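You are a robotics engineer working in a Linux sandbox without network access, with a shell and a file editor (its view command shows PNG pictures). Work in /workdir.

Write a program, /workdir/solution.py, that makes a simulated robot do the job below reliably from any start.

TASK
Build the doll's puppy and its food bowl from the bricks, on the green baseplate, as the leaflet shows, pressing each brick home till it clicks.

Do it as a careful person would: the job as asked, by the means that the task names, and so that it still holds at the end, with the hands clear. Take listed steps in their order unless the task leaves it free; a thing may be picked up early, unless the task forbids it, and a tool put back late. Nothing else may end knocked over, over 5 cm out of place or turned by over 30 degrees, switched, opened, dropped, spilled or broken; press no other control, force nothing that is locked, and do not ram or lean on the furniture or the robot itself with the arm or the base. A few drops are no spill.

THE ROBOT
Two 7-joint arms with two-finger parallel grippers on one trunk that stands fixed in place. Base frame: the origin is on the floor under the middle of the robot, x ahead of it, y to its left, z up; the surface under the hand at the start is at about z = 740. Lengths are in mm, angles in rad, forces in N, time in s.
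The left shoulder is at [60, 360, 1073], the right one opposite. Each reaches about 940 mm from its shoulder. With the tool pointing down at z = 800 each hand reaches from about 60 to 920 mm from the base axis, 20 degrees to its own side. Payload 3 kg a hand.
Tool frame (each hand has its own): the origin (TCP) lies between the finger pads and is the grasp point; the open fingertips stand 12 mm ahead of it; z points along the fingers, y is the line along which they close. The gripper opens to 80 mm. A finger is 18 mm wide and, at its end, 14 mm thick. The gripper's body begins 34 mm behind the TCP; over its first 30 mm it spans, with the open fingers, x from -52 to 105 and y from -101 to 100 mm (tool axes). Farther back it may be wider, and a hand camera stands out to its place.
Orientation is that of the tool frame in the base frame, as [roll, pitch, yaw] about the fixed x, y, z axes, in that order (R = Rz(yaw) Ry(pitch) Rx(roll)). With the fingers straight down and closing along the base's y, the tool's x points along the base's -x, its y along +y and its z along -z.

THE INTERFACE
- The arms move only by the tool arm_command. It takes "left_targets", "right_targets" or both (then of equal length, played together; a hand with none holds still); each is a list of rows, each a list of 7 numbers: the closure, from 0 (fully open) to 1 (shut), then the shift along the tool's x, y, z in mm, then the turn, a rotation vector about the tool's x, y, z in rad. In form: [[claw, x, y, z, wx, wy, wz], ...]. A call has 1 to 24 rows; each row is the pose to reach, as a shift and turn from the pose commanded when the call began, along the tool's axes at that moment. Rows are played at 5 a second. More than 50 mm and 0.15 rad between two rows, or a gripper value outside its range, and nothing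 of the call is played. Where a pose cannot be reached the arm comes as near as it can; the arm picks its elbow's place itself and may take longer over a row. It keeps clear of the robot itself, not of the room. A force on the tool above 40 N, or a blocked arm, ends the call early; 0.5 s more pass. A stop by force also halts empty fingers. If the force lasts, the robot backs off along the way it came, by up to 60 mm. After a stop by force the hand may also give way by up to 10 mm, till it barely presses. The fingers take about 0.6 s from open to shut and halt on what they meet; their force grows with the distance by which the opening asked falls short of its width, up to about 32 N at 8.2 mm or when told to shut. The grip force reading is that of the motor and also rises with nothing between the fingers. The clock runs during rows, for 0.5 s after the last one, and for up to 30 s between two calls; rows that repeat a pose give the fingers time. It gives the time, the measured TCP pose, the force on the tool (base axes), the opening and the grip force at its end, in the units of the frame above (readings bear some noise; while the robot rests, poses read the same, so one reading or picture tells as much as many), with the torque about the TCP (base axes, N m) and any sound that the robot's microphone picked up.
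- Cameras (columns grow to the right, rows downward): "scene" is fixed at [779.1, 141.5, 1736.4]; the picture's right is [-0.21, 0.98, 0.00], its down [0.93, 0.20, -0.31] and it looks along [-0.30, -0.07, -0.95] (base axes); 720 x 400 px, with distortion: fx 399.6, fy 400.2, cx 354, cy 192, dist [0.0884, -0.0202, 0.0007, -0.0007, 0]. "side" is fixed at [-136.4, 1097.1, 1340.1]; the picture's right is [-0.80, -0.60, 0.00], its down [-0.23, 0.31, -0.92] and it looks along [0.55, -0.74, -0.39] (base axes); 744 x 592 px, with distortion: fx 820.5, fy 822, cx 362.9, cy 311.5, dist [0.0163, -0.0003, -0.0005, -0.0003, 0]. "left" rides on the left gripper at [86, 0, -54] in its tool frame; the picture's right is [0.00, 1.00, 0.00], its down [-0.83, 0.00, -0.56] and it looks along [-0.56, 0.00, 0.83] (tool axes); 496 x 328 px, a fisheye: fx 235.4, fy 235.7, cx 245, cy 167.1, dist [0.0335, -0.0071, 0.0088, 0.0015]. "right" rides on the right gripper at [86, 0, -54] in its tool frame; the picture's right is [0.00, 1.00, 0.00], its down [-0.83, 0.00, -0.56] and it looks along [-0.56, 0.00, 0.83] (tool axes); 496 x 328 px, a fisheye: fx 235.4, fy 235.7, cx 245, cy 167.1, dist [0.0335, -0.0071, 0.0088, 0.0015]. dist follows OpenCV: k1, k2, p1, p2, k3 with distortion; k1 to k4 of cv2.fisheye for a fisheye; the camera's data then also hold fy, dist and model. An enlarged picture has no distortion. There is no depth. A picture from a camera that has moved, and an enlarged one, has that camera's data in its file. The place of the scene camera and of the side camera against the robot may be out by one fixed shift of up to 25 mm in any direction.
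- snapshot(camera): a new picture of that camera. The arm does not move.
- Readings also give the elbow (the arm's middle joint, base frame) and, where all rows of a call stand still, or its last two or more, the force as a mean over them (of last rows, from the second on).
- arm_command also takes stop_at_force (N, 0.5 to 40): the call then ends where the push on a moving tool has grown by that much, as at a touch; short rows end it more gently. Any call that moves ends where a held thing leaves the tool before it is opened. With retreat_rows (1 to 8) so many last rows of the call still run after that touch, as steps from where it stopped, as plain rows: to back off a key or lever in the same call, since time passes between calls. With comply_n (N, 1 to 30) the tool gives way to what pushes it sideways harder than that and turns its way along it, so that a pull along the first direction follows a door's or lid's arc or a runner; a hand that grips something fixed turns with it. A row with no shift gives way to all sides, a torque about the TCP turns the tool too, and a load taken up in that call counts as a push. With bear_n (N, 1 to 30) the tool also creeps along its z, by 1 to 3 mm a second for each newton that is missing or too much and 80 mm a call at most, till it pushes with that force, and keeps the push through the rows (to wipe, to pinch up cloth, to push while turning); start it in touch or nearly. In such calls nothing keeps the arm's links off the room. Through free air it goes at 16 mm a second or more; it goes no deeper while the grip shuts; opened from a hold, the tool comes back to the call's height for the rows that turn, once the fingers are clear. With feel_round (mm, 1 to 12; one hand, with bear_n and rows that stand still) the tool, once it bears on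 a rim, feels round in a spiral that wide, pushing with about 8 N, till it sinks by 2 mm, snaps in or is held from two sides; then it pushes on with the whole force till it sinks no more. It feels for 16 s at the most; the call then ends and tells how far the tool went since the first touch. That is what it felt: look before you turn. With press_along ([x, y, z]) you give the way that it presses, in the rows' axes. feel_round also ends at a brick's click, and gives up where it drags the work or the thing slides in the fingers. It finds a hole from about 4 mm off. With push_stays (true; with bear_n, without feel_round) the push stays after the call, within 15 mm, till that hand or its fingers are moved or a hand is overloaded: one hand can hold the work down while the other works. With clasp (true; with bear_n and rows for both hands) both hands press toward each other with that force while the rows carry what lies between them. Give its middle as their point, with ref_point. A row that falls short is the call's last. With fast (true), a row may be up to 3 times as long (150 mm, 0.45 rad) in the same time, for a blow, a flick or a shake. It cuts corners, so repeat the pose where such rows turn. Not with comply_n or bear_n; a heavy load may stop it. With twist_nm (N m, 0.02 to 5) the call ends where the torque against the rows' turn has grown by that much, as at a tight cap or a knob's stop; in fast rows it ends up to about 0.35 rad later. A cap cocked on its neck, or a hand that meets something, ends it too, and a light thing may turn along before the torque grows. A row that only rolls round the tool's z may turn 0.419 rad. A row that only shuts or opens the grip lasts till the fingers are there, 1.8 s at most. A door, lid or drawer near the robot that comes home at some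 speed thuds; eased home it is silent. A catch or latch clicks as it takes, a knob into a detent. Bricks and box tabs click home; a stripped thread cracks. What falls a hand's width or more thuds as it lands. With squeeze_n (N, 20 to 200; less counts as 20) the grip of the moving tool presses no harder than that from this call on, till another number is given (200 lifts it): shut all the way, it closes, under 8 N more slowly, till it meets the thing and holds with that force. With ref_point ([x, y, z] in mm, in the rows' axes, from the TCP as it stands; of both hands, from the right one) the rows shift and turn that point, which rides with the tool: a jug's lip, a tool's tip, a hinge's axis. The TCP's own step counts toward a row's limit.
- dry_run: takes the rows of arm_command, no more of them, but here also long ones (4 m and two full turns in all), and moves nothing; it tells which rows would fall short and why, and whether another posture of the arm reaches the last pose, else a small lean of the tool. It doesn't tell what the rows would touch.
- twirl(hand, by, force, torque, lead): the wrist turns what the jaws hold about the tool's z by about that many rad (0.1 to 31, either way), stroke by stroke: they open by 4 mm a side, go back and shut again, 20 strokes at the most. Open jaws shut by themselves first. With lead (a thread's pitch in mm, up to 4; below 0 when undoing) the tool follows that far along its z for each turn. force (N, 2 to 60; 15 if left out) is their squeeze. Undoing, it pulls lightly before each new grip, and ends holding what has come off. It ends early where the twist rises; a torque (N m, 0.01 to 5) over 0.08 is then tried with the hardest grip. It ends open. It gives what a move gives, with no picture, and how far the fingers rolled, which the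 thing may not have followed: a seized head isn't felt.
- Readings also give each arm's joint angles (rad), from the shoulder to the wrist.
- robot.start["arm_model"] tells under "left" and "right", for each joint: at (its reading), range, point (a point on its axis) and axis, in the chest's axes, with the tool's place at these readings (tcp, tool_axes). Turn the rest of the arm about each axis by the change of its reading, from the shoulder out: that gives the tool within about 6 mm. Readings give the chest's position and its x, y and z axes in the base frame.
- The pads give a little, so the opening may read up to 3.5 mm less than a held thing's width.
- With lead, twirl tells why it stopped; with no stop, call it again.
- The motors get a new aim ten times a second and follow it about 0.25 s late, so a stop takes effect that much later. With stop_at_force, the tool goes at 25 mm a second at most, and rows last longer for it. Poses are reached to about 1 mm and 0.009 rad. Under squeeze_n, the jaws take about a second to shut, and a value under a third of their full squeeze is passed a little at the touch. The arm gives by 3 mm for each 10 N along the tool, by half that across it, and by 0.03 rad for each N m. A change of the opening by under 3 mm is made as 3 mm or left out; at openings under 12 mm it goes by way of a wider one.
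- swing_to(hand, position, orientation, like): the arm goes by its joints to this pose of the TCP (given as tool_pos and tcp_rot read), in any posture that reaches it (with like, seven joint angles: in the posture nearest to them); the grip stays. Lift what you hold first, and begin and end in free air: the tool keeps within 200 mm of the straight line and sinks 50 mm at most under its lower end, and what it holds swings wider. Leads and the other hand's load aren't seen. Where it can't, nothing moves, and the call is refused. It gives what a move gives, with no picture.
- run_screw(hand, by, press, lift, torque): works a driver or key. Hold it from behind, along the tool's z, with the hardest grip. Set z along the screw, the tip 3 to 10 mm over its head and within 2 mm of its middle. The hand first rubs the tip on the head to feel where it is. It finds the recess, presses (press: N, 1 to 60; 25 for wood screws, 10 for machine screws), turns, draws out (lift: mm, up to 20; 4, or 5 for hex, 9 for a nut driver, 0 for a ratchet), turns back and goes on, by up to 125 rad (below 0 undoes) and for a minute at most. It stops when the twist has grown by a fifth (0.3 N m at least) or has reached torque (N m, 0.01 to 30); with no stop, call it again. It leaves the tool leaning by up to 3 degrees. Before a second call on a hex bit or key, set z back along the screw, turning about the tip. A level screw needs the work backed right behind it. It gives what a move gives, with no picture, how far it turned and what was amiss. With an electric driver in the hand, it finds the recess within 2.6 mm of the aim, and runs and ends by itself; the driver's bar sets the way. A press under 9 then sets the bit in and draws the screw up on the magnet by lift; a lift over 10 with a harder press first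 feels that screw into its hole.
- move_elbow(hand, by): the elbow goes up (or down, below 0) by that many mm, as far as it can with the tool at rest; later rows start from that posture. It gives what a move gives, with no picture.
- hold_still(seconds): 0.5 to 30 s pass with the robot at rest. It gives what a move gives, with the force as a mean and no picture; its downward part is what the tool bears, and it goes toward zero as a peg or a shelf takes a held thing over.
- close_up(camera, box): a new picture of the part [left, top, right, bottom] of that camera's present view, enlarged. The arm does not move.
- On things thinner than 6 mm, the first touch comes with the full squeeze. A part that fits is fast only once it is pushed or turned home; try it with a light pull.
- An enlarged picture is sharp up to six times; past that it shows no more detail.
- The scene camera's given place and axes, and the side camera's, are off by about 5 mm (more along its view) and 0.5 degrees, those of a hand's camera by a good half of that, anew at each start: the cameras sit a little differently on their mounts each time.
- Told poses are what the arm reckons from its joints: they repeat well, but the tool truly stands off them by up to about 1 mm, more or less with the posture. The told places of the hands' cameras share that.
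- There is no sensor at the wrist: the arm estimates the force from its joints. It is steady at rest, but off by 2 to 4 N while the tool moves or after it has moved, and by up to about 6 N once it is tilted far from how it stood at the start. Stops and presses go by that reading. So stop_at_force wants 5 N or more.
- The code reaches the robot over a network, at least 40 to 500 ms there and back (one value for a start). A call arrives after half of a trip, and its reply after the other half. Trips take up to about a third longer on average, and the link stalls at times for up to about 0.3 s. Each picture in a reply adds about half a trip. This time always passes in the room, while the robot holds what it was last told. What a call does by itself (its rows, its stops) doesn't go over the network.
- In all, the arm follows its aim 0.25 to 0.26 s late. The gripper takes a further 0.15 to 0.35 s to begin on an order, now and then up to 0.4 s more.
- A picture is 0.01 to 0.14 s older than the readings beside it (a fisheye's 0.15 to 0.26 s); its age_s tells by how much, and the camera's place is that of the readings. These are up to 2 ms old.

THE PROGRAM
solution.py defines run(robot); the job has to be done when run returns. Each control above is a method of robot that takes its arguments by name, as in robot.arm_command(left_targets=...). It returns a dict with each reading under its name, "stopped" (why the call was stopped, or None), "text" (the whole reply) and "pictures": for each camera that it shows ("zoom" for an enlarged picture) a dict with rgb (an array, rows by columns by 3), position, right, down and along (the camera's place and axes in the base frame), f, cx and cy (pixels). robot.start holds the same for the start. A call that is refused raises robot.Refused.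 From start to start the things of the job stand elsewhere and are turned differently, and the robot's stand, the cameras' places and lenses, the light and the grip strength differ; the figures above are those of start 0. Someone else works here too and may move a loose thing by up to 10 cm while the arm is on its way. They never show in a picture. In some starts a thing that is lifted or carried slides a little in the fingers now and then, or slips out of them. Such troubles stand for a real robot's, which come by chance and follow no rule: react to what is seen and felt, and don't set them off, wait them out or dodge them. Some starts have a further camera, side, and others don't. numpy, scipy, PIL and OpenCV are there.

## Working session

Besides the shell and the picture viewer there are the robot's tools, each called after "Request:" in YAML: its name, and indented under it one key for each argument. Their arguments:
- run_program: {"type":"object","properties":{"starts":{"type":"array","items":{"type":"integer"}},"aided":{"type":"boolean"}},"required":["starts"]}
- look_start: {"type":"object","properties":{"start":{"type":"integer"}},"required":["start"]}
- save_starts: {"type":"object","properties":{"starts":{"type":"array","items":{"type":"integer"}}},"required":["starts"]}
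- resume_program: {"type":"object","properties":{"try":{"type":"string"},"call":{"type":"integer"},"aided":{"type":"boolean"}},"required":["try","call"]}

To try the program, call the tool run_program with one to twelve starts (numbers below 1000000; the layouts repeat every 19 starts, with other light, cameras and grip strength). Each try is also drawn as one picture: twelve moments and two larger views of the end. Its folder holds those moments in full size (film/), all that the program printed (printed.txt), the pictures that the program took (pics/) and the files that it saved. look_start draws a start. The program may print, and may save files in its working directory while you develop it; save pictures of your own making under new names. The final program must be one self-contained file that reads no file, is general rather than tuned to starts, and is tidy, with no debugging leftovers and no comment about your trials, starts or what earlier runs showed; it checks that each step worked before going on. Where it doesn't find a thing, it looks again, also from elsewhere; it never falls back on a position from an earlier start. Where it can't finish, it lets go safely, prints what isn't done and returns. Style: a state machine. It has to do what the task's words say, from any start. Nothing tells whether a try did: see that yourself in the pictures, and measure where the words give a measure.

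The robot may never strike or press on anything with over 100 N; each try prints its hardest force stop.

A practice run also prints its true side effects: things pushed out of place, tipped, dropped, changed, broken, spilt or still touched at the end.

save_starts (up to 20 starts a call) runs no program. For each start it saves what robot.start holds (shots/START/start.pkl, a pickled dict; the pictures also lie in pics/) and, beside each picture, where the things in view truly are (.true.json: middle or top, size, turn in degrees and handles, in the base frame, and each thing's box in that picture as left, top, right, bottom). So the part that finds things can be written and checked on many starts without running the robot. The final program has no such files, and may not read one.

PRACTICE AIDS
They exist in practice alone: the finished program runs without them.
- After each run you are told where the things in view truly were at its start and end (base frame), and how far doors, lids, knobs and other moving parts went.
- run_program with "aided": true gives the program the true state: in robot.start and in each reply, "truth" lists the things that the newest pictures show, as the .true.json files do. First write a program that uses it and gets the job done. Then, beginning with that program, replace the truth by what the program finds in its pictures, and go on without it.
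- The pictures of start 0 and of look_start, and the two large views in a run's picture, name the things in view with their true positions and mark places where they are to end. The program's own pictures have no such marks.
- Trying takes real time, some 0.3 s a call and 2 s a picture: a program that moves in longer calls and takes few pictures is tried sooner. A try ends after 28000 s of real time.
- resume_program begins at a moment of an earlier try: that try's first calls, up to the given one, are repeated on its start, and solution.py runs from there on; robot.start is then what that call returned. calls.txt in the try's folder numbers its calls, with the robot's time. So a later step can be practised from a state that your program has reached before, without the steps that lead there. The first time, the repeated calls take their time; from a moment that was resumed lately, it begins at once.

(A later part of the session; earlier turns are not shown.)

Request:
run_program:
  starts: [49,50,51,52,53,54,55,56,57,58,59,65]

```text
start 49: the program ran to its end; ended at 1208 s after 798 calls; force stops 0; side effects: none; picture: runs/034_start49/film.png
truly, at the start (base frame, mm): green base plate middle [558.0, -118.0, 745.0], turned -90.0 degrees; white two-by-two brick middle [577.0, -383.0, 752.0], turned 1.0 degrees; white two-by-two brick middle [584.0, 133.0, 752.0], turned -47.0 degrees; orange two-by-two brick middle [521.0, 70.0, 752.0], turned -11.0 degrees; orange two-by-two brick middle [504.0, -333.0, 752.0], turned -69.0 degrees; blue two-by-two brick middle [681.0, 199.0, 752.0], turned 165.0 degrees; yellow two-by-two building tile middle [626.0, -446.0, 743.0], turned -104.0 degrees; white two-by-six building plate middle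 [432.0, 0.0, 745.0], turned -155.0 degrees; orange two-by-four brick middle [423.0, -232.0, 752.0], turned 75.0 degrees; white two-by-two brick middle [674.0, -171.0, 752.0], turned 134.0 degrees; brown two-by-two building tile middle [618.0, 34.0, 743.0], turned 69.0 degrees; orange two-by-two sloped brick middle [464.0, 224.0, 752.0], turned -13.0 degrees; red two-by-two building plate middle [425.0, -148.0, 745.0], turned -99.0 degrees; white two-by-three brick middle [661.0, -86.0, 752.0], turned -73.0 degrees; orange two-by-four building plate middle [538.0, -472.0, 745.0], turned 173.0 degrees; black one-by-two building tile middle [472.0, 77.0, 743.0], turned -69.0 degrees
truly, at the end (base frame, mm): green base plate middle [558.0, -117.0, 745.0], turned -90.0 degrees; white two-by-two brick middle [559.0, -69.0, 758.0], turned 180.0 degrees; white two-by-two brick middle [558.0, -133.0, 758.0], turned 180.0 degrees; orange two-by-two brick middle [559.0, -133.0, 854.0], turned 90.0 degrees; orange two-by-two brick middle [559.0, -69.0, 777.0], turned 90.0 degrees; blue two-by-two brick middle [526.0, -181.0, 758.0], turned 0.0 degrees; yellow two-by-two building tile middle [526.0, -181.0, 769.0], turned 0.0 degrees; white two-by-six building plate middle [559.0, -101.0, 790.0], turned -90.0 degrees; orange two-by-four brick middle [559.0, -85.0, 803.0], turned 90.0 degrees; white two-by-two brick middle [558.0, -133.0, 803.0], turned 180.0 degrees; brown two-by-two building tile middle [558.0, -101.0, 814.0], turned 180.0 degrees; orange two-by-two sloped brick middle [559.0, -69.0, 822.0], turned -90.0 degrees; red two-by-two building plate middle [558.0, -133.0, 816.0], turned 0.0 degrees; white two-by-three brick middle [558.0, -141.0, 829.0], turned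 90.0 degrees; orange two-by-four building plate middle [559.0, -133.0, 867.0], turned 0.0 degrees; black one-by-two building tile middle [558.0, -157.0, 839.0], turned 0.0 degrees
approach: the left hand was stopped in row 10 (left hand): the held thing left the tool; the commanded pose is now the measured one
approach: the left hand was stopped in row 21 (left hand): the held thing left the tool; the commanded pose is now the measured one

start 50: the program ran to its end; ended at 953 s after 714 calls; force stops 0; side effects: none; picture: runs/034_start50/film.png
truly, at the start (base frame, mm): green base plate middle [532.0, 93.0, 745.0], turned 83.0 degrees; white two-by-two brick middle [604.0, -152.0, 752.0], turned -57.0 degrees; white two-by-two brick middle [485.0, 265.0, 752.0], turned 6.0 degrees; orange two-by-two brick middle [432.0, 467.0, 752.0], turned 30.0 degrees; orange two-by-two brick middle [686.0, 122.0, 752.0], turned -31.0 degrees; blue two-by-two brick middle [711.0, -19.0, 752.0], turned -5.0 degrees; yellow two-by-two building tile middle [410.0, -227.0, 743.0], turned -34.0 degrees; white two-by-six building plate middle [525.0, 418.0, 745.0], turned -138.0 degrees; orange two-by-four brick middle [508.0, -265.0, 752.0], turned -6.0 degrees; white two-by-two brick middle [580.0, -229.0, 752.0], turned -85.0 degrees; brown two-by-two building tile middle [429.0, 219.0, 743.0], turned 135.0 degrees; orange two-by-two sloped brick middle [630.0, 155.0, 752.0], turned -90.0 degrees; red two-by-two building plate middle [499.0, -144.0, 745.0], turned -131.0 degrees; white two-by-three brick middle [492.0, -43.0, 752.0], turned -131.0 degrees; orange two-by-four building plate middle [611.0, -76.0, 745.0], turned -168.0 degrees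; black one-by-two building tile middle [690.0, 267.0, 743.0], turned 83.0 degrees
truly, at the end (base frame, mm): green base plate middle [531.0, 93.0, 745.0], turned 84.0 degrees; white two-by-two brick middle [530.0, 77.0, 758.0], turned 84.0 degrees; white two-by-two brick middle [536.0, 141.0, 758.0], turned -96.0 degrees; orange two-by-two brick middle [530.0, 77.0, 854.0], turned -96.0 degrees; orange two-by-two brick middle [530.0, 77.0, 777.0], turned 174.0 degrees; blue two-by-two brick middle [493.0, 32.0, 758.0], turned 174.0 degrees; yellow two-by-two building tile middle [493.0, 32.0, 769.0], turned 84.0 degrees; white two-by-six building plate middle [533.0, 109.0, 790.0], turned 84.0 degrees; orange two-by-four brick middle [535.0, 125.0, 803.0], turned 84.0 degrees; white two-by-two brick middle [530.0, 77.0, 803.0], turned -96.0 degrees; brown two-by-two building tile middle [533.0, 109.0, 814.0], turned 84.0 degrees; orange two-by-two sloped brick middle [536.0, 141.0, 822.0], turned -96.0 degrees; red two-by-two building plate middle [530.0, 77.0, 816.0], turned -96.0 degrees; white two-by-three brick middle [529.0, 69.0, 829.0], turned -96.0 degrees; orange two-by-four building plate middle [530.0, 77.0, 841.0], turned 174.0 degrees; black one-by-two building tile middle [527.0, 53.0, 839.0], turned -6.0 degrees
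reach: the blue 2x2 brick is not where it was

start 51: the program ran to its end; ended at 888 s after 718 calls; force stops 0; side effects: none; picture: runs/034_start51/film.png
truly, at the start (base frame, mm): green base plate middle [635.0, 83.0, 745.0], turned 46.0 degrees; white two-by-two brick middle [429.0, -304.0, 752.0], turned 40.0 degrees; white two-by-two brick middle [390.0, 277.0, 752.0], turned -30.0 degrees; orange two-by-two brick middle [420.0, 90.0, 752.0], turned -98.0 degrees; orange two-by-two brick middle [434.0, -200.0, 752.0], turned 113.0 degrees; blue two-by-two brick middle [582.0, 208.0, 752.0], turned -13.0 degrees; yellow two-by-two building tile middle [569.0, -135.0, 743.0], turned -75.0 degrees; white two-by-six building plate middle [402.0, 458.0, 745.0], turned 126.0 degrees; orange two-by-four brick middle [545.0, -205.0, 752.0], turned 55.0 degrees; white two-by-two brick middle [505.0, 120.0, 752.0], turned -44.0 degrees; brown two-by-two building tile middle [568.0, 404.0, 743.0], turned -157.0 degrees; orange two-by-two sloped brick middle [605.0, 306.0, 752.0], turned -110.0 degrees; red two-by-two building plate middle [473.0, -108.0, 745.0], turned -123.0 degrees; white two-by-three brick middle [457.0, 256.0, 752.0], turned 45.0 degrees; orange two-by-four building plate middle [634.0, -50.0, 745.0], turned 18.0 degrees; black one-by-two building tile middle [487.0, 18.0, 743.0], turned 18.0 degrees
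truly, at the end (base frame, mm): green base plate middle [631.0, 81.0, 745.0], turned 46.0 degrees; white two-by-two brick middle [620.0, 70.0, 803.0], turned -134.0 degrees; white two-by-two brick middle [664.0, 116.0, 758.0], turned 46.0 degrees; orange two-by-two brick middle [665.0, 116.0, 777.0], turned 46.0 degrees; orange two-by-two brick middle [620.0, 70.0, 854.0], turned -44.0 degrees; blue two-by-two brick middle [564.0, 58.0, 758.0], turned 136.0 degrees; yellow two-by-two building tile middle [564.0, 57.0, 769.0], turned 136.0 degrees; white two-by-six building plate middle [642.0, 93.0, 790.0], turned -134.0 degrees; orange two-by-four brick middle [654.0, 104.0, 803.0], turned -134.0 degrees; white two-by-two brick middle [620.0, 70.0, 758.0], turned 46.0 degrees; brown two-by-two building tile middle [642.0, 93.0, 814.0], turned -44.0 degrees; orange two-by-two sloped brick middle [665.0, 116.0, 822.0], turned -134.0 degrees; red two-by-two building plate middle [620.0, 70.0, 816.0], turned 46.0 degrees; white two-by-three brick middle [615.0, 64.0, 829.0], turned -134.0 degrees; orange two-by-four building plate middle [620.0, 70.0, 867.0], turned -44.0 degrees; black one-by-two building tile middle [604.0, 52.0, 839.0], turned -44.0 degrees
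reach: the orange sloped brick is not where it was

start 52: the program ran to its end; ended at 2258 s after 1092 calls; force stops 1, the hardest at 40 N; side effects: none; picture: runs/034_start52/film.png
truly, at the start (base frame, mm): green base plate middle [546.0, 91.0, 745.0], turned -93.0 degrees; white two-by-two brick middle [474.0, -192.0, 752.0], turned -168.0 degrees; white two-by-two brick middle [451.0, 446.0, 752.0], turned -169.0 degrees; orange two-by-two brick middle [523.0, 491.0, 752.0], turned -134.0 degrees; orange two-by-two brick middle [537.0, -250.0, 752.0], turned -94.0 degrees; blue two-by-two brick middle [492.0, 298.0, 752.0], turned -126.0 degrees; yellow two-by-two building tile middle [449.0, -73.0, 743.0], turned -70.0 degrees; white two-by-six building plate middle [699.0, 335.0, 745.0], turned -163.0 degrees; orange two-by-four brick middle [388.0, -22.0, 752.0], turned -80.0 degrees; white two-by-two brick middle [429.0, -278.0, 752.0], turned -111.0 degrees; brown two-by-two building tile middle [654.0, 410.0, 743.0], turned 172.0 degrees; orange two-by-two sloped brick middle [599.0, 414.0, 752.0], turned 122.0 degrees; red two-by-two building plate middle [645.0, 139.0, 745.0], turned 38.0 degrees; white two-by-three brick middle [590.0, 309.0, 752.0], turned 164.0 degrees; orange two-by-four building plate middle [537.0, -99.0, 745.0], turned -4.0 degrees; black one-by-two building tile middle [443.0, 80.0, 743.0], turned 98.0 degrees
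truly, at the end (base frame, mm): green base plate middle [457.0, 50.0, 745.0], turned -15.0 degrees; white two-by-two brick middle [441.0, 55.0, 758.0], turned -15.0 degrees; white two-by-two brick middle [428.0, -58.0, 758.0], turned 165.0 degrees; orange two-by-two brick middle [523.0, 491.0, 752.0], turned -134.0 degrees; orange two-by-two brick middle [441.0, 55.0, 777.0], turned 75.0 degrees; blue two-by-two brick middle [403.0, 98.0, 758.0], turned -15.0 degrees; yellow two-by-two building tile middle [403.0, 98.0, 769.0], turned 75.0 degrees; white two-by-six building plate middle [420.0, -89.0, 745.0], turned -105.0 degrees; orange two-by-four brick middle [416.0, -104.0, 758.0], turned 75.0 degrees; white two-by-two brick middle [503.0, 38.0, 758.0], turned -15.0 degrees; brown two-by-two building tile middle [420.0, -89.0, 769.0], turned -105.0 degrees; orange two-by-two sloped brick middle [599.0, 414.0, 752.0], turned 122.0 degrees; red two-by-two building plate middle [428.0, -58.0, 771.0], turned -105.0 degrees; white two-by-three brick middle [590.0, 309.0, 752.0], turned 164.0 degrees; orange two-by-four building plate middle [537.0, -99.0, 745.0], turned -4.0 degrees; black one-by-two building tile middle [457.0, 114.0, 743.0], turned 141.0 degrees
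approach: the left hand was stopped in row 7 (left hand): the held thing left the tool; the commanded pose is now the measured one
approach: the baseplate is not where it was
the white 2x2 brick sits on its seat, but no click was heard
press: the puppy is not where it was
set_down: the left hand was stopped in row 9 (left hand): the force on the tool passed its limit at 40 N (the readings are from after the stop); the commanded pose is now the measured one
set_down: the right hand was stopped in row 1 (right hand): the force on the tool changed by as much as was asked; the commanded pose now lies on the row's line, as far along as the tool got
set_down: the right hand was stopped in row 1 (right hand): the force on the tool changed by as much as was asked; the commanded pose now lies on the row's line, as far along as the tool got
set_down: the right hand was stopped in row 1 (right hand): the force on the tool changed by as much as was asked; the commanded pose now lies on the row's line, as far along as the tool got
set_down: the right hand was stopped in row 1 (right hand): the force on the tool changed by as much as was asked; the commanded pose now lies on the row's line, as far along as the tool got
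set_down: the right hand was stopped in row 1 (right hand): the force on the tool changed by as much as was asked; the commanded pose now lies on the row's line, as far along as the tool got
set_down: the right hand was stopped in row 1 (right hand): the force on the tool changed by as much as was asked; the commanded pose now lies on the row's line, as far along as the tool got
set_down: the right hand was stopped in row 1 (right hand): the force on the tool changed by as much as was asked; the commanded pose now lies on the row's line, as far along as the tool got
set_down: the right hand was stopped in row 1 (right hand): the force on the tool changed by as much as was asked; the commanded pose now lies on the row's line, as far along as the tool got
not done: step 7, red 2x2 plate
not done: step 7, orange sloped brick
not done: step 8, white 2x3 brick
not done: step 9, orange 2x4 plate
not done: step 9, black 1x2 tile
not done: step 10, orange 2x2 brick
not done: step 10, brown 1x2 brick
not done: step 10, brown 1x2 brick
not done: step 11, orange 2x4 plate
not done: step 11, pink 2x2 plate

start 53: the program ran to its end; ended at 1394 s after 820 calls; force stops 0; side effects: none; picture: runs/034_start53/film.png
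truly, at the start (base frame, mm): green base plate middle [650.0, 68.0, 745.0], turned 83.0 degrees; white two-by-two brick middle [514.0, -95.0, 752.0], turned -176.0 degrees; white two-by-two brick middle [631.0, 359.0, 752.0], turned 101.0 degrees; orange two-by-two brick middle [852.0, 261.0, 752.0], turned 155.0 degrees; orange two-by-two brick middle [762.0, -128.0, 752.0], turned 94.0 degrees; blue two-by-two brick middle [663.0, 202.0, 752.0], turned -153.0 degrees; yellow two-by-two building tile middle [591.0, -103.0, 743.0], turned 59.0 degrees; white two-by-six building plate middle [767.0, 327.0, 745.0], turned -169.0 degrees; orange two-by-four brick middle [766.0, 107.0, 752.0], turned -81.0 degrees; white two-by-two brick middle [518.0, 12.0, 752.0], turned 78.0 degrees; brown two-by-two building tile middle [646.0, 530.0, 743.0], turned -51.0 degrees; orange two-by-two sloped brick middle [547.0, 431.0, 752.0], turned -117.0 degrees; red two-by-two building plate middle [781.0, 234.0, 745.0], turned 144.0 degrees; white two-by-three brick middle [872.0, 372.0, 752.0], turned -178.0 degrees; orange two-by-four building plate middle [750.0, -20.0, 745.0], turned 110.0 degrees; black one-by-two building tile middle [607.0, 259.0, 743.0], turned 116.0 degrees
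truly, at the end (base frame, mm): green base plate middle [648.0, 69.0, 745.0], turned 83.0 degrees; white two-by-two brick middle [646.0, 53.0, 758.0], turned 83.0 degrees; white two-by-two brick middle [646.0, 53.0, 803.0], turned 83.0 degrees; orange two-by-two brick middle [647.0, 53.0, 854.0], turned -7.0 degrees; orange two-by-two brick middle [646.0, 53.0, 777.0], turned 174.0 degrees; blue two-by-two brick middle [609.0, 9.0, 758.0], turned 83.0 degrees; yellow two-by-two building tile middle [609.0, 9.0, 769.0], turned 173.0 degrees; white two-by-six building plate middle [650.0, 85.0, 790.0], turned 83.0 degrees; orange two-by-four brick middle [652.0, 101.0, 803.0], turned 84.0 degrees; white two-by-two brick middle [653.0, 117.0, 758.0], turned 173.0 degrees; brown two-by-two building tile middle [650.0, 85.0, 814.0], turned -97.0 degrees; orange two-by-two sloped brick middle [654.0, 117.0, 822.0], turned -96.0 degrees; red two-by-two building plate middle [646.0, 53.0, 816.0], turned 173.0 degrees; white two-by-three brick middle [646.0, 45.0, 829.0], turned 83.0 degrees; orange two-by-four building plate middle [647.0, 53.0, 867.0], turned 173.0 degrees; black one-by-two building tile middle [644.0, 29.0, 839.0], turned -7.0 degrees
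press: the red 2x2 plate is not in the fingers as it should be

start 54: the program ran to its end; ended at 945 s after 743 calls; force stops 0; side effects: none; picture: runs/034_start54/film.png
truly, at the start (base frame, mm): green base plate middle [680.0, 70.0, 745.0], turned 172.0 degrees; white two-by-two brick middle [645.0, -144.0, 752.0], turned -160.0 degrees; white two-by-two brick middle [456.0, 128.0, 752.0], turned -84.0 degrees; orange two-by-two brick middle [674.0, 166.0, 752.0], turned -160.0 degrees; orange two-by-two brick middle [441.0, -315.0, 752.0], turned -33.0 degrees; blue two-by-two brick middle [631.0, 416.0, 752.0], turned -55.0 degrees; yellow two-by-two building tile middle [590.0, -110.0, 743.0], turned 13.0 degrees; white two-by-six building plate middle [818.0, 266.0, 745.0], turned 89.0 degrees; orange two-by-four brick middle [492.0, 62.0, 752.0], turned -97.0 degrees; white two-by-two brick middle [712.0, -264.0, 752.0], turned -68.0 degrees; brown two-by-two building tile middle [449.0, 470.0, 743.0], turned 130.0 degrees; orange two-by-two sloped brick middle [742.0, -33.0, 752.0], turned -155.0 degrees; red two-by-two building plate middle [512.0, -292.0, 745.0], turned -124.0 degrees; white two-by-three brick middle [446.0, 301.0, 752.0], turned 62.0 degrees; orange two-by-four building plate middle [479.0, -230.0, 745.0], turned -164.0 degrees; black one-by-two building tile middle [607.0, 351.0, 743.0], turned -27.0 degrees
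truly, at the end (base frame, mm): green base plate middle [676.0, 71.0, 745.0], turned 174.0 degrees; white two-by-two brick middle [660.0, 73.0, 758.0], turned -6.0 degrees; white two-by-two brick middle [724.0, 66.0, 758.0], turned -6.0 degrees; orange two-by-two brick middle [724.0, 66.0, 777.0], turned -96.0 degrees; orange two-by-two brick middle [660.0, 73.0, 777.0], turned 84.0 degrees; blue two-by-two brick middle [616.0, 110.0, 758.0], turned -6.0 degrees; yellow two-by-two building tile middle [616.0, 110.0, 769.0], turned 84.0 degrees; white two-by-six building plate middle [692.0, 70.0, 790.0], turned 174.0 degrees; orange two-by-four brick middle [708.0, 68.0, 803.0], turned -6.0 degrees; white two-by-two brick middle [660.0, 73.0, 803.0], turned 84.0 degrees; brown two-by-two building tile middle [692.0, 70.0, 814.0], turned -96.0 degrees; orange two-by-two sloped brick middle [724.0, 66.0, 822.0], turned 174.0 degrees; red two-by-two building plate middle [660.0, 73.0, 816.0], turned -6.0 degrees; white two-by-three brick middle [652.0, 74.0, 829.0], turned 174.0 degrees; orange two-by-four building plate middle [660.0, 74.0, 867.0], turned -96.0 degrees; black one-by-two building tile middle [636.0, 76.0, 839.0], turned -96.0 degrees
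reach: the white 2x2 brick is not where it was

start 55: the program ran to its end; ended at 1088 s after 674 calls; force stops 0; side effects: none; picture: runs/034_start55/film.png
truly, at the start (base frame, mm): green base plate middle [528.0, -7.0, 745.0], turned 7.0 degrees; white two-by-two brick middle [391.0, -21.0, 752.0], turned 132.0 degrees; white two-by-two brick middle [477.0, 337.0, 752.0], turned -63.0 degrees; orange two-by-two brick middle [635.0, 329.0, 752.0], turned -108.0 degrees; orange two-by-two brick middle [412.0, -151.0, 752.0], turned 28.0 degrees; blue two-by-two brick middle [616.0, 251.0, 752.0], turned -134.0 degrees; yellow two-by-two building tile middle [676.0, -297.0, 743.0], turned -92.0 degrees; white two-by-six building plate middle [655.0, 153.0, 745.0], turned -50.0 degrees; orange two-by-four brick middle [564.0, -169.0, 752.0], turned -127.0 degrees; white two-by-two brick middle [671.0, 46.0, 752.0], turned -159.0 degrees; brown two-by-two building tile middle [522.0, 198.0, 743.0], turned 125.0 degrees; orange two-by-two sloped brick middle [459.0, 277.0, 752.0], turned -171.0 degrees; red two-by-two building plate middle [649.0, -172.0, 745.0], turned 34.0 degrees; white two-by-three brick middle [721.0, 434.0, 752.0], turned 11.0 degrees; orange two-by-four building plate middle [517.0, 94.0, 745.0], turned -173.0 degrees; black one-by-two building tile middle [529.0, 282.0, 743.0], turned -127.0 degrees
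truly, at the end (base frame, mm): green base plate middle [526.0, -6.0, 745.0], turned 8.0 degrees; white two-by-two brick middle [573.0, 0.0, 758.0], turned -172.0 degrees; white two-by-two brick middle [510.0, -8.0, 758.0], turned 8.0 degrees; orange two-by-two brick middle [510.0, -9.0, 854.0], turned -82.0 degrees; orange two-by-two brick middle [573.0, 0.0, 777.0], turned 98.0 degrees; blue two-by-two brick middle [458.0, 17.0, 758.0], turned -82.0 degrees; yellow two-by-two building tile middle [458.0, 17.0, 769.0], turned 8.0 degrees; white two-by-six building plate middle [542.0, -4.0, 790.0], turned 8.0 degrees; orange two-by-four brick middle [558.0, -2.0, 803.0], turned 8.0 degrees; white two-by-two brick middle [510.0, -9.0, 803.0], turned 8.0 degrees; brown two-by-two building tile middle [542.0, -4.0, 814.0], turned -172.0 degrees; orange two-by-two sloped brick middle [574.0, 0.0, 822.0], turned -172.0 degrees; red two-by-two building plate middle [510.0, -9.0, 816.0], turned -172.0 degrees; white two-by-three brick middle [502.0, -10.0, 829.0], turned -172.0 degrees; orange two-by-four building plate middle [510.0, -9.0, 841.0], turned 98.0 degrees; black one-by-two building tile middle [486.0, -12.0, 839.0], turned -82.0 degrees

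start 56: the program ran to its end; ended at 1356 s after 752 calls; force stops 0; side effects: none; picture: runs/034_start56/film.png
truly, at the start (base frame, mm): green base plate middle [692.0, 90.0, 745.0], turned -97.0 degrees; white two-by-two brick middle [653.0, -282.0, 752.0], turned -2.0 degrees; white two-by-two brick middle [656.0, 219.0, 752.0], turned 70.0 degrees; orange two-by-two brick middle [599.0, 427.0, 752.0], turned 169.0 degrees; orange two-by-two brick middle [658.0, -57.0, 752.0], turned -6.0 degrees; blue two-by-two brick middle [784.0, 162.0, 752.0], turned -103.0 degrees; yellow two-by-two building tile middle [840.0, 65.0, 743.0], turned 75.0 degrees; white two-by-six building plate middle [667.0, 393.0, 745.0], turned -75.0 degrees; orange two-by-four brick middle [563.0, -40.0, 752.0], turned -60.0 degrees; white two-by-two brick middle [570.0, -163.0, 752.0], turned -122.0 degrees; brown two-by-two building tile middle [938.0, 336.0, 743.0], turned -169.0 degrees; orange two-by-two sloped brick middle [794.0, 221.0, 752.0], turned 134.0 degrees; red two-by-two building plate middle [778.0, -242.0, 745.0], turned 39.0 degrees; white two-by-three brick middle [559.0, 102.0, 752.0], turned 75.0 degrees; orange two-by-four building plate middle [812.0, -162.0, 745.0], turned -35.0 degrees; black one-by-two building tile middle [549.0, 400.0, 743.0], turned 39.0 degrees
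truly, at the end (base frame, mm): green base plate middle [682.0, 91.0, 745.0], turned -99.0 degrees; white two-by-two brick middle [679.0, 75.0, 803.0], turned -9.0 degrees; white two-by-two brick middle [689.0, 138.0, 758.0], turned -99.0 degrees; orange two-by-two brick middle [689.0, 138.0, 777.0], turned -9.0 degrees; orange two-by-two brick middle [679.0, 75.0, 777.0], turned 81.0 degrees; blue two-by-two brick middle [641.0, 32.0, 758.0], turned 82.0 degrees; yellow two-by-two building tile middle [641.0, 32.0, 769.0], turned -98.0 degrees; white two-by-six building plate middle [684.0, 106.0, 790.0], turned -99.0 degrees; orange two-by-four brick middle [687.0, 122.0, 803.0], turned -99.0 degrees; white two-by-two brick middle [679.0, 75.0, 758.0], turned -98.0 degrees; brown two-by-two building tile middle [684.0, 106.0, 814.0], turned -9.0 degrees; orange two-by-two sloped brick middle [689.0, 138.0, 822.0], turned -99.0 degrees; red two-by-two building plate middle [680.0, 75.0, 816.0], turned 82.0 degrees; white two-by-three brick middle [678.0, 67.0, 829.0], turned -98.0 degrees; orange two-by-four building plate middle [680.0, 75.0, 841.0], turned -8.0 degrees; black one-by-two building tile middle [676.0, 51.0, 839.0], turned -8.0 degrees

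start 57: the program ran to its end; ended at 778 s after 657 calls; force stops 0; side effects: none; picture: runs/034_start57/film.png
truly, at the start (base frame, mm): green base plate middle [515.0, -1.0, 745.0], turned -92.0 degrees; white two-by-two brick middle [478.0, -201.0, 752.0], turned -103.0 degrees; white two-by-two brick middle [554.0, 225.0, 752.0], turned -82.0 degrees; orange two-by-two brick middle [575.0, 158.0, 752.0], turned 146.0 degrees; orange two-by-two brick middle [628.0, -25.0, 752.0], turned 45.0 degrees; blue two-by-two brick middle [697.0, 10.0, 752.0], turned 172.0 degrees; yellow two-by-two building tile middle [678.0, -105.0, 743.0], turned 102.0 degrees; white two-by-six building plate middle [660.0, 362.0, 745.0], turned -41.0 degrees; orange two-by-four brick middle [568.0, -157.0, 752.0], turned 1.0 degrees; white two-by-two brick middle [426.0, -96.0, 752.0], turned -166.0 degrees; brown two-by-two building tile middle [531.0, 363.0, 743.0], turned 177.0 degrees; orange two-by-two sloped brick middle [515.0, 283.0, 752.0], turned -138.0 degrees; red two-by-two building plate middle [400.0, 18.0, 745.0], turned -73.0 degrees; white two-by-three brick middle [708.0, 95.0, 752.0], turned -91.0 degrees; orange two-by-four building plate middle [453.0, 204.0, 745.0], turned -159.0 degrees; black one-by-two building tile middle [712.0, 473.0, 743.0], turned 57.0 degrees
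truly, at the end (base frame, mm): green base plate middle [516.0, 1.0, 745.0], turned -92.0 degrees; white two-by-two brick middle [515.0, -15.0, 758.0], turned -3.0 degrees; white two-by-two brick middle [515.0, -15.0, 803.0], turned -93.0 degrees; orange two-by-two brick middle [518.0, 49.0, 777.0], turned -2.0 degrees; orange two-by-two brick middle [515.0, -15.0, 777.0], turned -93.0 degrees; blue two-by-two brick middle [481.0, -61.0, 758.0], turned 87.0 degrees; yellow two-by-two building tile middle [481.0, -61.0, 769.0], turned -93.0 degrees; white two-by-six building plate middle [516.0, 17.0, 790.0], turned -92.0 degrees; orange two-by-four brick middle [517.0, 33.0, 803.0], turned 88.0 degrees; white two-by-two brick middle [518.0, 49.0, 758.0], turned -2.0 degrees; brown two-by-two building tile middle [517.0, 17.0, 814.0], turned 88.0 degrees; orange two-by-two sloped brick middle [518.0, 49.0, 822.0], turned -92.0 degrees; red two-by-two building plate middle [515.0, -15.0, 816.0], turned -3.0 degrees; white two-by-three brick middle [515.0, -23.0, 829.0], turned 87.0 degrees; orange two-by-four building plate middle [515.0, -15.0, 841.0], turned 177.0 degrees; black one-by-two building tile middle [514.0, -39.0, 839.0], turned -2.0 degrees

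start 58: the program ran to its end; ended at 996 s after 771 calls; force stops 0; side effects: none; picture: runs/034_start58/film.png
truly, at the start (base frame, mm): green base plate middle [701.0, -99.0, 745.0], turned -91.0 degrees; white two-by-two brick middle [799.0, -195.0, 752.0], turned 95.0 degrees; white two-by-two brick middle [712.0, 384.0, 752.0], turned -94.0 degrees; orange two-by-two brick middle [590.0, 120.0, 752.0], turned -29.0 degrees; orange two-by-two brick middle [578.0, -89.0, 752.0], turned -51.0 degrees; blue two-by-two brick middle [615.0, 187.0, 752.0], turned 84.0 degrees; yellow two-by-two building tile middle [669.0, -218.0, 743.0], turned 57.0 degrees; white two-by-six building plate middle [789.0, 24.0, 745.0], turned 87.0 degrees; orange two-by-four brick middle [555.0, -386.0, 752.0], turned -165.0 degrees; white two-by-two brick middle [586.0, -229.0, 752.0], turned 7.0 degrees; brown two-by-two building tile middle [781.0, 309.0, 743.0], turned -21.0 degrees; orange two-by-two sloped brick middle [724.0, 151.0, 752.0], turned 95.0 degrees; red two-by-two building plate middle [503.0, 145.0, 745.0], turned 179.0 degrees; white two-by-three brick middle [712.0, 57.0, 752.0], turned -175.0 degrees; orange two-by-four building plate middle [505.0, -200.0, 745.0], turned 173.0 degrees; black one-by-two building tile middle [640.0, 53.0, 743.0], turned 41.0 degrees
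truly, at the end (base frame, mm): green base plate middle [699.0, -99.0, 745.0], turned -90.0 degrees; white two-by-two brick middle [699.0, -115.0, 758.0], turned 0.0 degrees; white two-by-two brick middle [699.0, -115.0, 803.0], turned 180.0 degrees; orange two-by-two brick middle [699.0, -115.0, 854.0], turned 90.0 degrees; orange two-by-two brick middle [699.0, -51.0, 777.0], turned 90.0 degrees; blue two-by-two brick middle [667.0, -163.0, 758.0], turned 0.0 degrees; yellow two-by-two building tile middle [667.0, -163.0, 769.0], turned 180.0 degrees; white two-by-six building plate middle [699.0, -83.0, 790.0], turned -90.0 degrees; orange two-by-four brick middle [699.0, -67.0, 803.0], turned 90.0 degrees; white two-by-two brick middle [699.0, -51.0, 758.0], turned 90.0 degrees; brown two-by-two building tile middle [699.0, -83.0, 814.0], turned -90.0 degrees; orange two-by-two sloped brick middle [699.0, -51.0, 822.0], turned -90.0 degrees; red two-by-two building plate middle [699.0, -115.0, 816.0], turned 180.0 degrees; white two-by-three brick middle [699.0, -123.0, 828.0], turned 90.0 degrees; orange two-by-four building plate middle [699.0, -115.0, 867.0], turned 0.0 degrees; black one-by-two building tile middle [699.0, -139.0, 839.0], turned 180.0 degrees
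reach: the orange 2x2 brick is not where it was

start 59: the program ran to its end; ended at 882 s after 734 calls; force stops 0; side effects: none; picture: runs/034_start59/film.png
truly, at the start (base frame, mm): green base plate middle [711.0, 8.0, 745.0], turned -90.0 degrees; white two-by-two brick middle [771.0, -171.0, 752.0], turned 79.0 degrees; white two-by-two brick middle [856.0, 62.0, 752.0], turned 59.0 degrees; orange two-by-two brick middle [536.0, 121.0, 752.0], turned -6.0 degrees; orange two-by-two brick middle [645.0, -354.0, 752.0], turned 25.0 degrees; blue two-by-two brick middle [781.0, 398.0, 752.0], turned 140.0 degrees; yellow two-by-two building tile middle [667.0, -114.0, 743.0], turned 8.0 degrees; white two-by-six building plate middle [717.0, 308.0, 745.0], turned 63.0 degrees; orange two-by-four brick middle [587.0, -282.0, 752.0], turned 122.0 degrees; white two-by-two brick middle [861.0, -340.0, 752.0], turned 163.0 degrees; brown two-by-two building tile middle [590.0, 309.0, 743.0], turned 139.0 degrees; orange two-by-two sloped brick middle [802.0, 146.0, 752.0], turned 32.0 degrees; red two-by-two building plate middle [608.0, -53.0, 745.0], turned 5.0 degrees; white two-by-three brick middle [539.0, 38.0, 752.0], turned -88.0 degrees; orange two-by-four building plate middle [835.0, -36.0, 745.0], turned 29.0 degrees; black one-by-two building tile middle [617.0, 211.0, 743.0], turned -18.0 degrees
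truly, at the end (base frame, mm): green base plate middle [707.0, 11.0, 745.0], turned -88.0 degrees; white two-by-two brick middle [705.0, 59.0, 758.0], turned 2.0 degrees; white two-by-two brick middle [707.0, -5.0, 803.0], turned 2.0 degrees; orange two-by-two brick middle [705.0, 59.0, 777.0], turned 92.0 degrees; orange two-by-two brick middle [708.0, -5.0, 854.0], turned -178.0 degrees; blue two-by-two brick middle [677.0, -54.0, 758.0], turned 2.0 degrees; yellow two-by-two building tile middle [677.0, -54.0, 769.0], turned -88.0 degrees; white two-by-six building plate middle [706.0, 27.0, 790.0], turned 92.0 degrees; orange two-by-four brick middle [706.0, 43.0, 803.0], turned 92.0 degrees; white two-by-two brick middle [707.0, -5.0, 758.0], turned -88.0 degrees; brown two-by-two building tile middle [706.0, 27.0, 814.0], turned 92.0 degrees; orange two-by-two sloped brick middle [705.0, 59.0, 822.0], turned -88.0 degrees; red two-by-two building plate middle [707.0, -5.0, 816.0], turned 92.0 degrees; white two-by-three brick middle [708.0, -13.0, 829.0], turned -88.0 degrees; orange two-by-four building plate middle [708.0, -5.0, 841.0], turned 2.0 degrees; black one-by-two building tile middle [708.0, -29.0, 839.0], turned 2.0 degrees
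verify: the white 2x3 brick does not sit on its seat

start 65: the program ran to its end; ended at 1028 s after 734 calls; force stops 0; side effects: none; picture: runs/034_start65/film.png
truly, at the start (base frame, mm): green base plate middle [703.0, 174.0, 745.0], turned 174.0 degrees; white two-by-two brick middle [572.0, -162.0, 752.0], turned 76.0 degrees; white two-by-two brick middle [614.0, 272.0, 752.0], turned 71.0 degrees; orange two-by-two brick middle [584.0, 94.0, 752.0], turned -164.0 degrees; orange two-by-two brick middle [496.0, 85.0, 752.0], turned 109.0 degrees; blue two-by-two brick middle [735.0, 449.0, 752.0], turned 46.0 degrees; yellow two-by-two building tile middle [586.0, -330.0, 743.0], turned -126.0 degrees; white two-by-six building plate middle [622.0, 441.0, 745.0], turned 148.0 degrees; orange two-by-four brick middle [853.0, -199.0, 752.0], turned -73.0 degrees; white two-by-two brick middle [575.0, -58.0, 752.0], turned 156.0 degrees; brown two-by-two building tile middle [694.0, 334.0, 743.0], turned -16.0 degrees; orange two-by-two sloped brick middle [532.0, 374.0, 752.0], turned 126.0 degrees; red two-by-two building plate middle [666.0, -204.0, 745.0], turned 168.0 degrees; white two-by-three brick middle [615.0, 31.0, 752.0], turned -160.0 degrees; orange two-by-four building plate middle [691.0, -66.0, 745.0], turned -162.0 degrees; black one-by-two building tile middle [672.0, 271.0, 743.0], turned 126.0 degrees
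truly, at the end (base frame, mm): green base plate middle [701.0, 174.0, 745.0], turned 175.0 degrees; white two-by-two brick middle [685.0, 176.0, 803.0], turned 175.0 degrees; white two-by-two brick middle [749.0, 170.0, 758.0], turned 85.0 degrees; orange two-by-two brick middle [685.0, 176.0, 777.0], turned -95.0 degrees; orange two-by-two brick middle [749.0, 170.0, 777.0], turned 175.0 degrees; blue two-by-two brick middle [640.0, 212.0, 758.0], turned 174.0 degrees; yellow two-by-two building tile middle [640.0, 212.0, 769.0], turned -96.0 degrees; white two-by-six building plate middle [717.0, 173.0, 790.0], turned 175.0 degrees; orange two-by-four brick middle [733.0, 171.0, 803.0], turned -5.0 degrees; white two-by-two brick middle [685.0, 176.0, 758.0], turned -95.0 degrees; brown two-by-two building tile middle [717.0, 173.0, 814.0], turned -5.0 degrees; orange two-by-two sloped brick middle [749.0, 170.0, 822.0], turned 175.0 degrees; red two-by-two building plate middle [685.0, 176.0, 816.0], turned -5.0 degrees; white two-by-three brick middle [677.0, 177.0, 829.0], turned -5.0 degrees; orange two-by-four building plate middle [685.0, 176.0, 841.0], turned 85.0 degrees; black one-by-two building tile middle [661.0, 178.0, 839.0], turned 85.0 degrees
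reach: the yellow 2x2 tile is not where it was
```

```bash
cd /workdir; ls runs/034_start52; cat runs/034_start52/printed.txt; wc -l runs/034_start52/calls.txt; wc -l src/*.py
```

```text
calls.txt
film
film.png
pics
printed.txt
solution.py
approach: the left hand was stopped in row 7 (left hand): the held thing left the tool; the commanded pose is now the measured one
approach: the baseplate is not where it was
the white 2x2 brick sits on its seat, but no click was heard
press: the puppy is not where it was
set_down: the left hand was stopped in row 9 (left hand): the force on the tool passed its limit at 40 N (the readings are from after the stop); the commanded pose is now the measured one
set_down: the right hand was stopped in row 1 (right hand): the force on the tool changed by as much as was asked; the commanded pose now lies on the row's line, as far along as the tool got
set_down: the right hand was stopped in row 1 (right hand): the force on the tool changed by as much as was asked; the commanded pose now lies on the row's line, as far along as the tool got
set_down: the right hand was stopped in row 1 (right hand): the force on the tool changed by as much as was asked; the commanded pose now lies on the row's line, as far along as the tool got
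set_down: the right hand was stopped in row 1 (right hand): the force on the tool changed by as much as was asked; the commanded pose now lies on the row's line, as far along as the tool got
set_down: the right hand was stopped in row 1 (right hand): the force on the tool changed by as much as was asked; the commanded pose now lies on the row's line, as far along as the tool got
set_down: the right hand was stopped in row 1 (right hand): the force on the tool changed by as much as was asked; the commanded pose now lies on the row's line, as far along as the tool got
set_down: the right hand was stopped in row 1 (right hand): the force on the tool changed by as much as was asked; the commanded pose now lies on the row's line, as far along as the tool got
set_down: the right hand was stopped in row 1 (right hand): the force on the tool changed by as much as was asked; the commanded pose now lies on the row's line, as far along as the tool got
not done: step 7, red 2x2 plate
not done: step 7, orange sloped brick
not done: step 8, white 2x3 brick
not done: step 9, orange 2x4 plate
not done: step 9, black 1x2 tile
not done: step 10, orange 2x2 brick
not done: step 10, brown 1x2 brick
not done: step 10, brown 1x2 brick
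not done: step 11, orange 2x4 plate
not done: step 11, pink 2x2 plate
1092 runs/034_start52/calls.txt
   299 src/a_model.py
   203 src/b_vision.py
   288 src/c_finding.py
   136 src/c_strays.py
   223 src/d_arm.py
   468 src/e_planning.py
   502 src/f_builder.py
   116 src/z_dev.py
  2235 total
```

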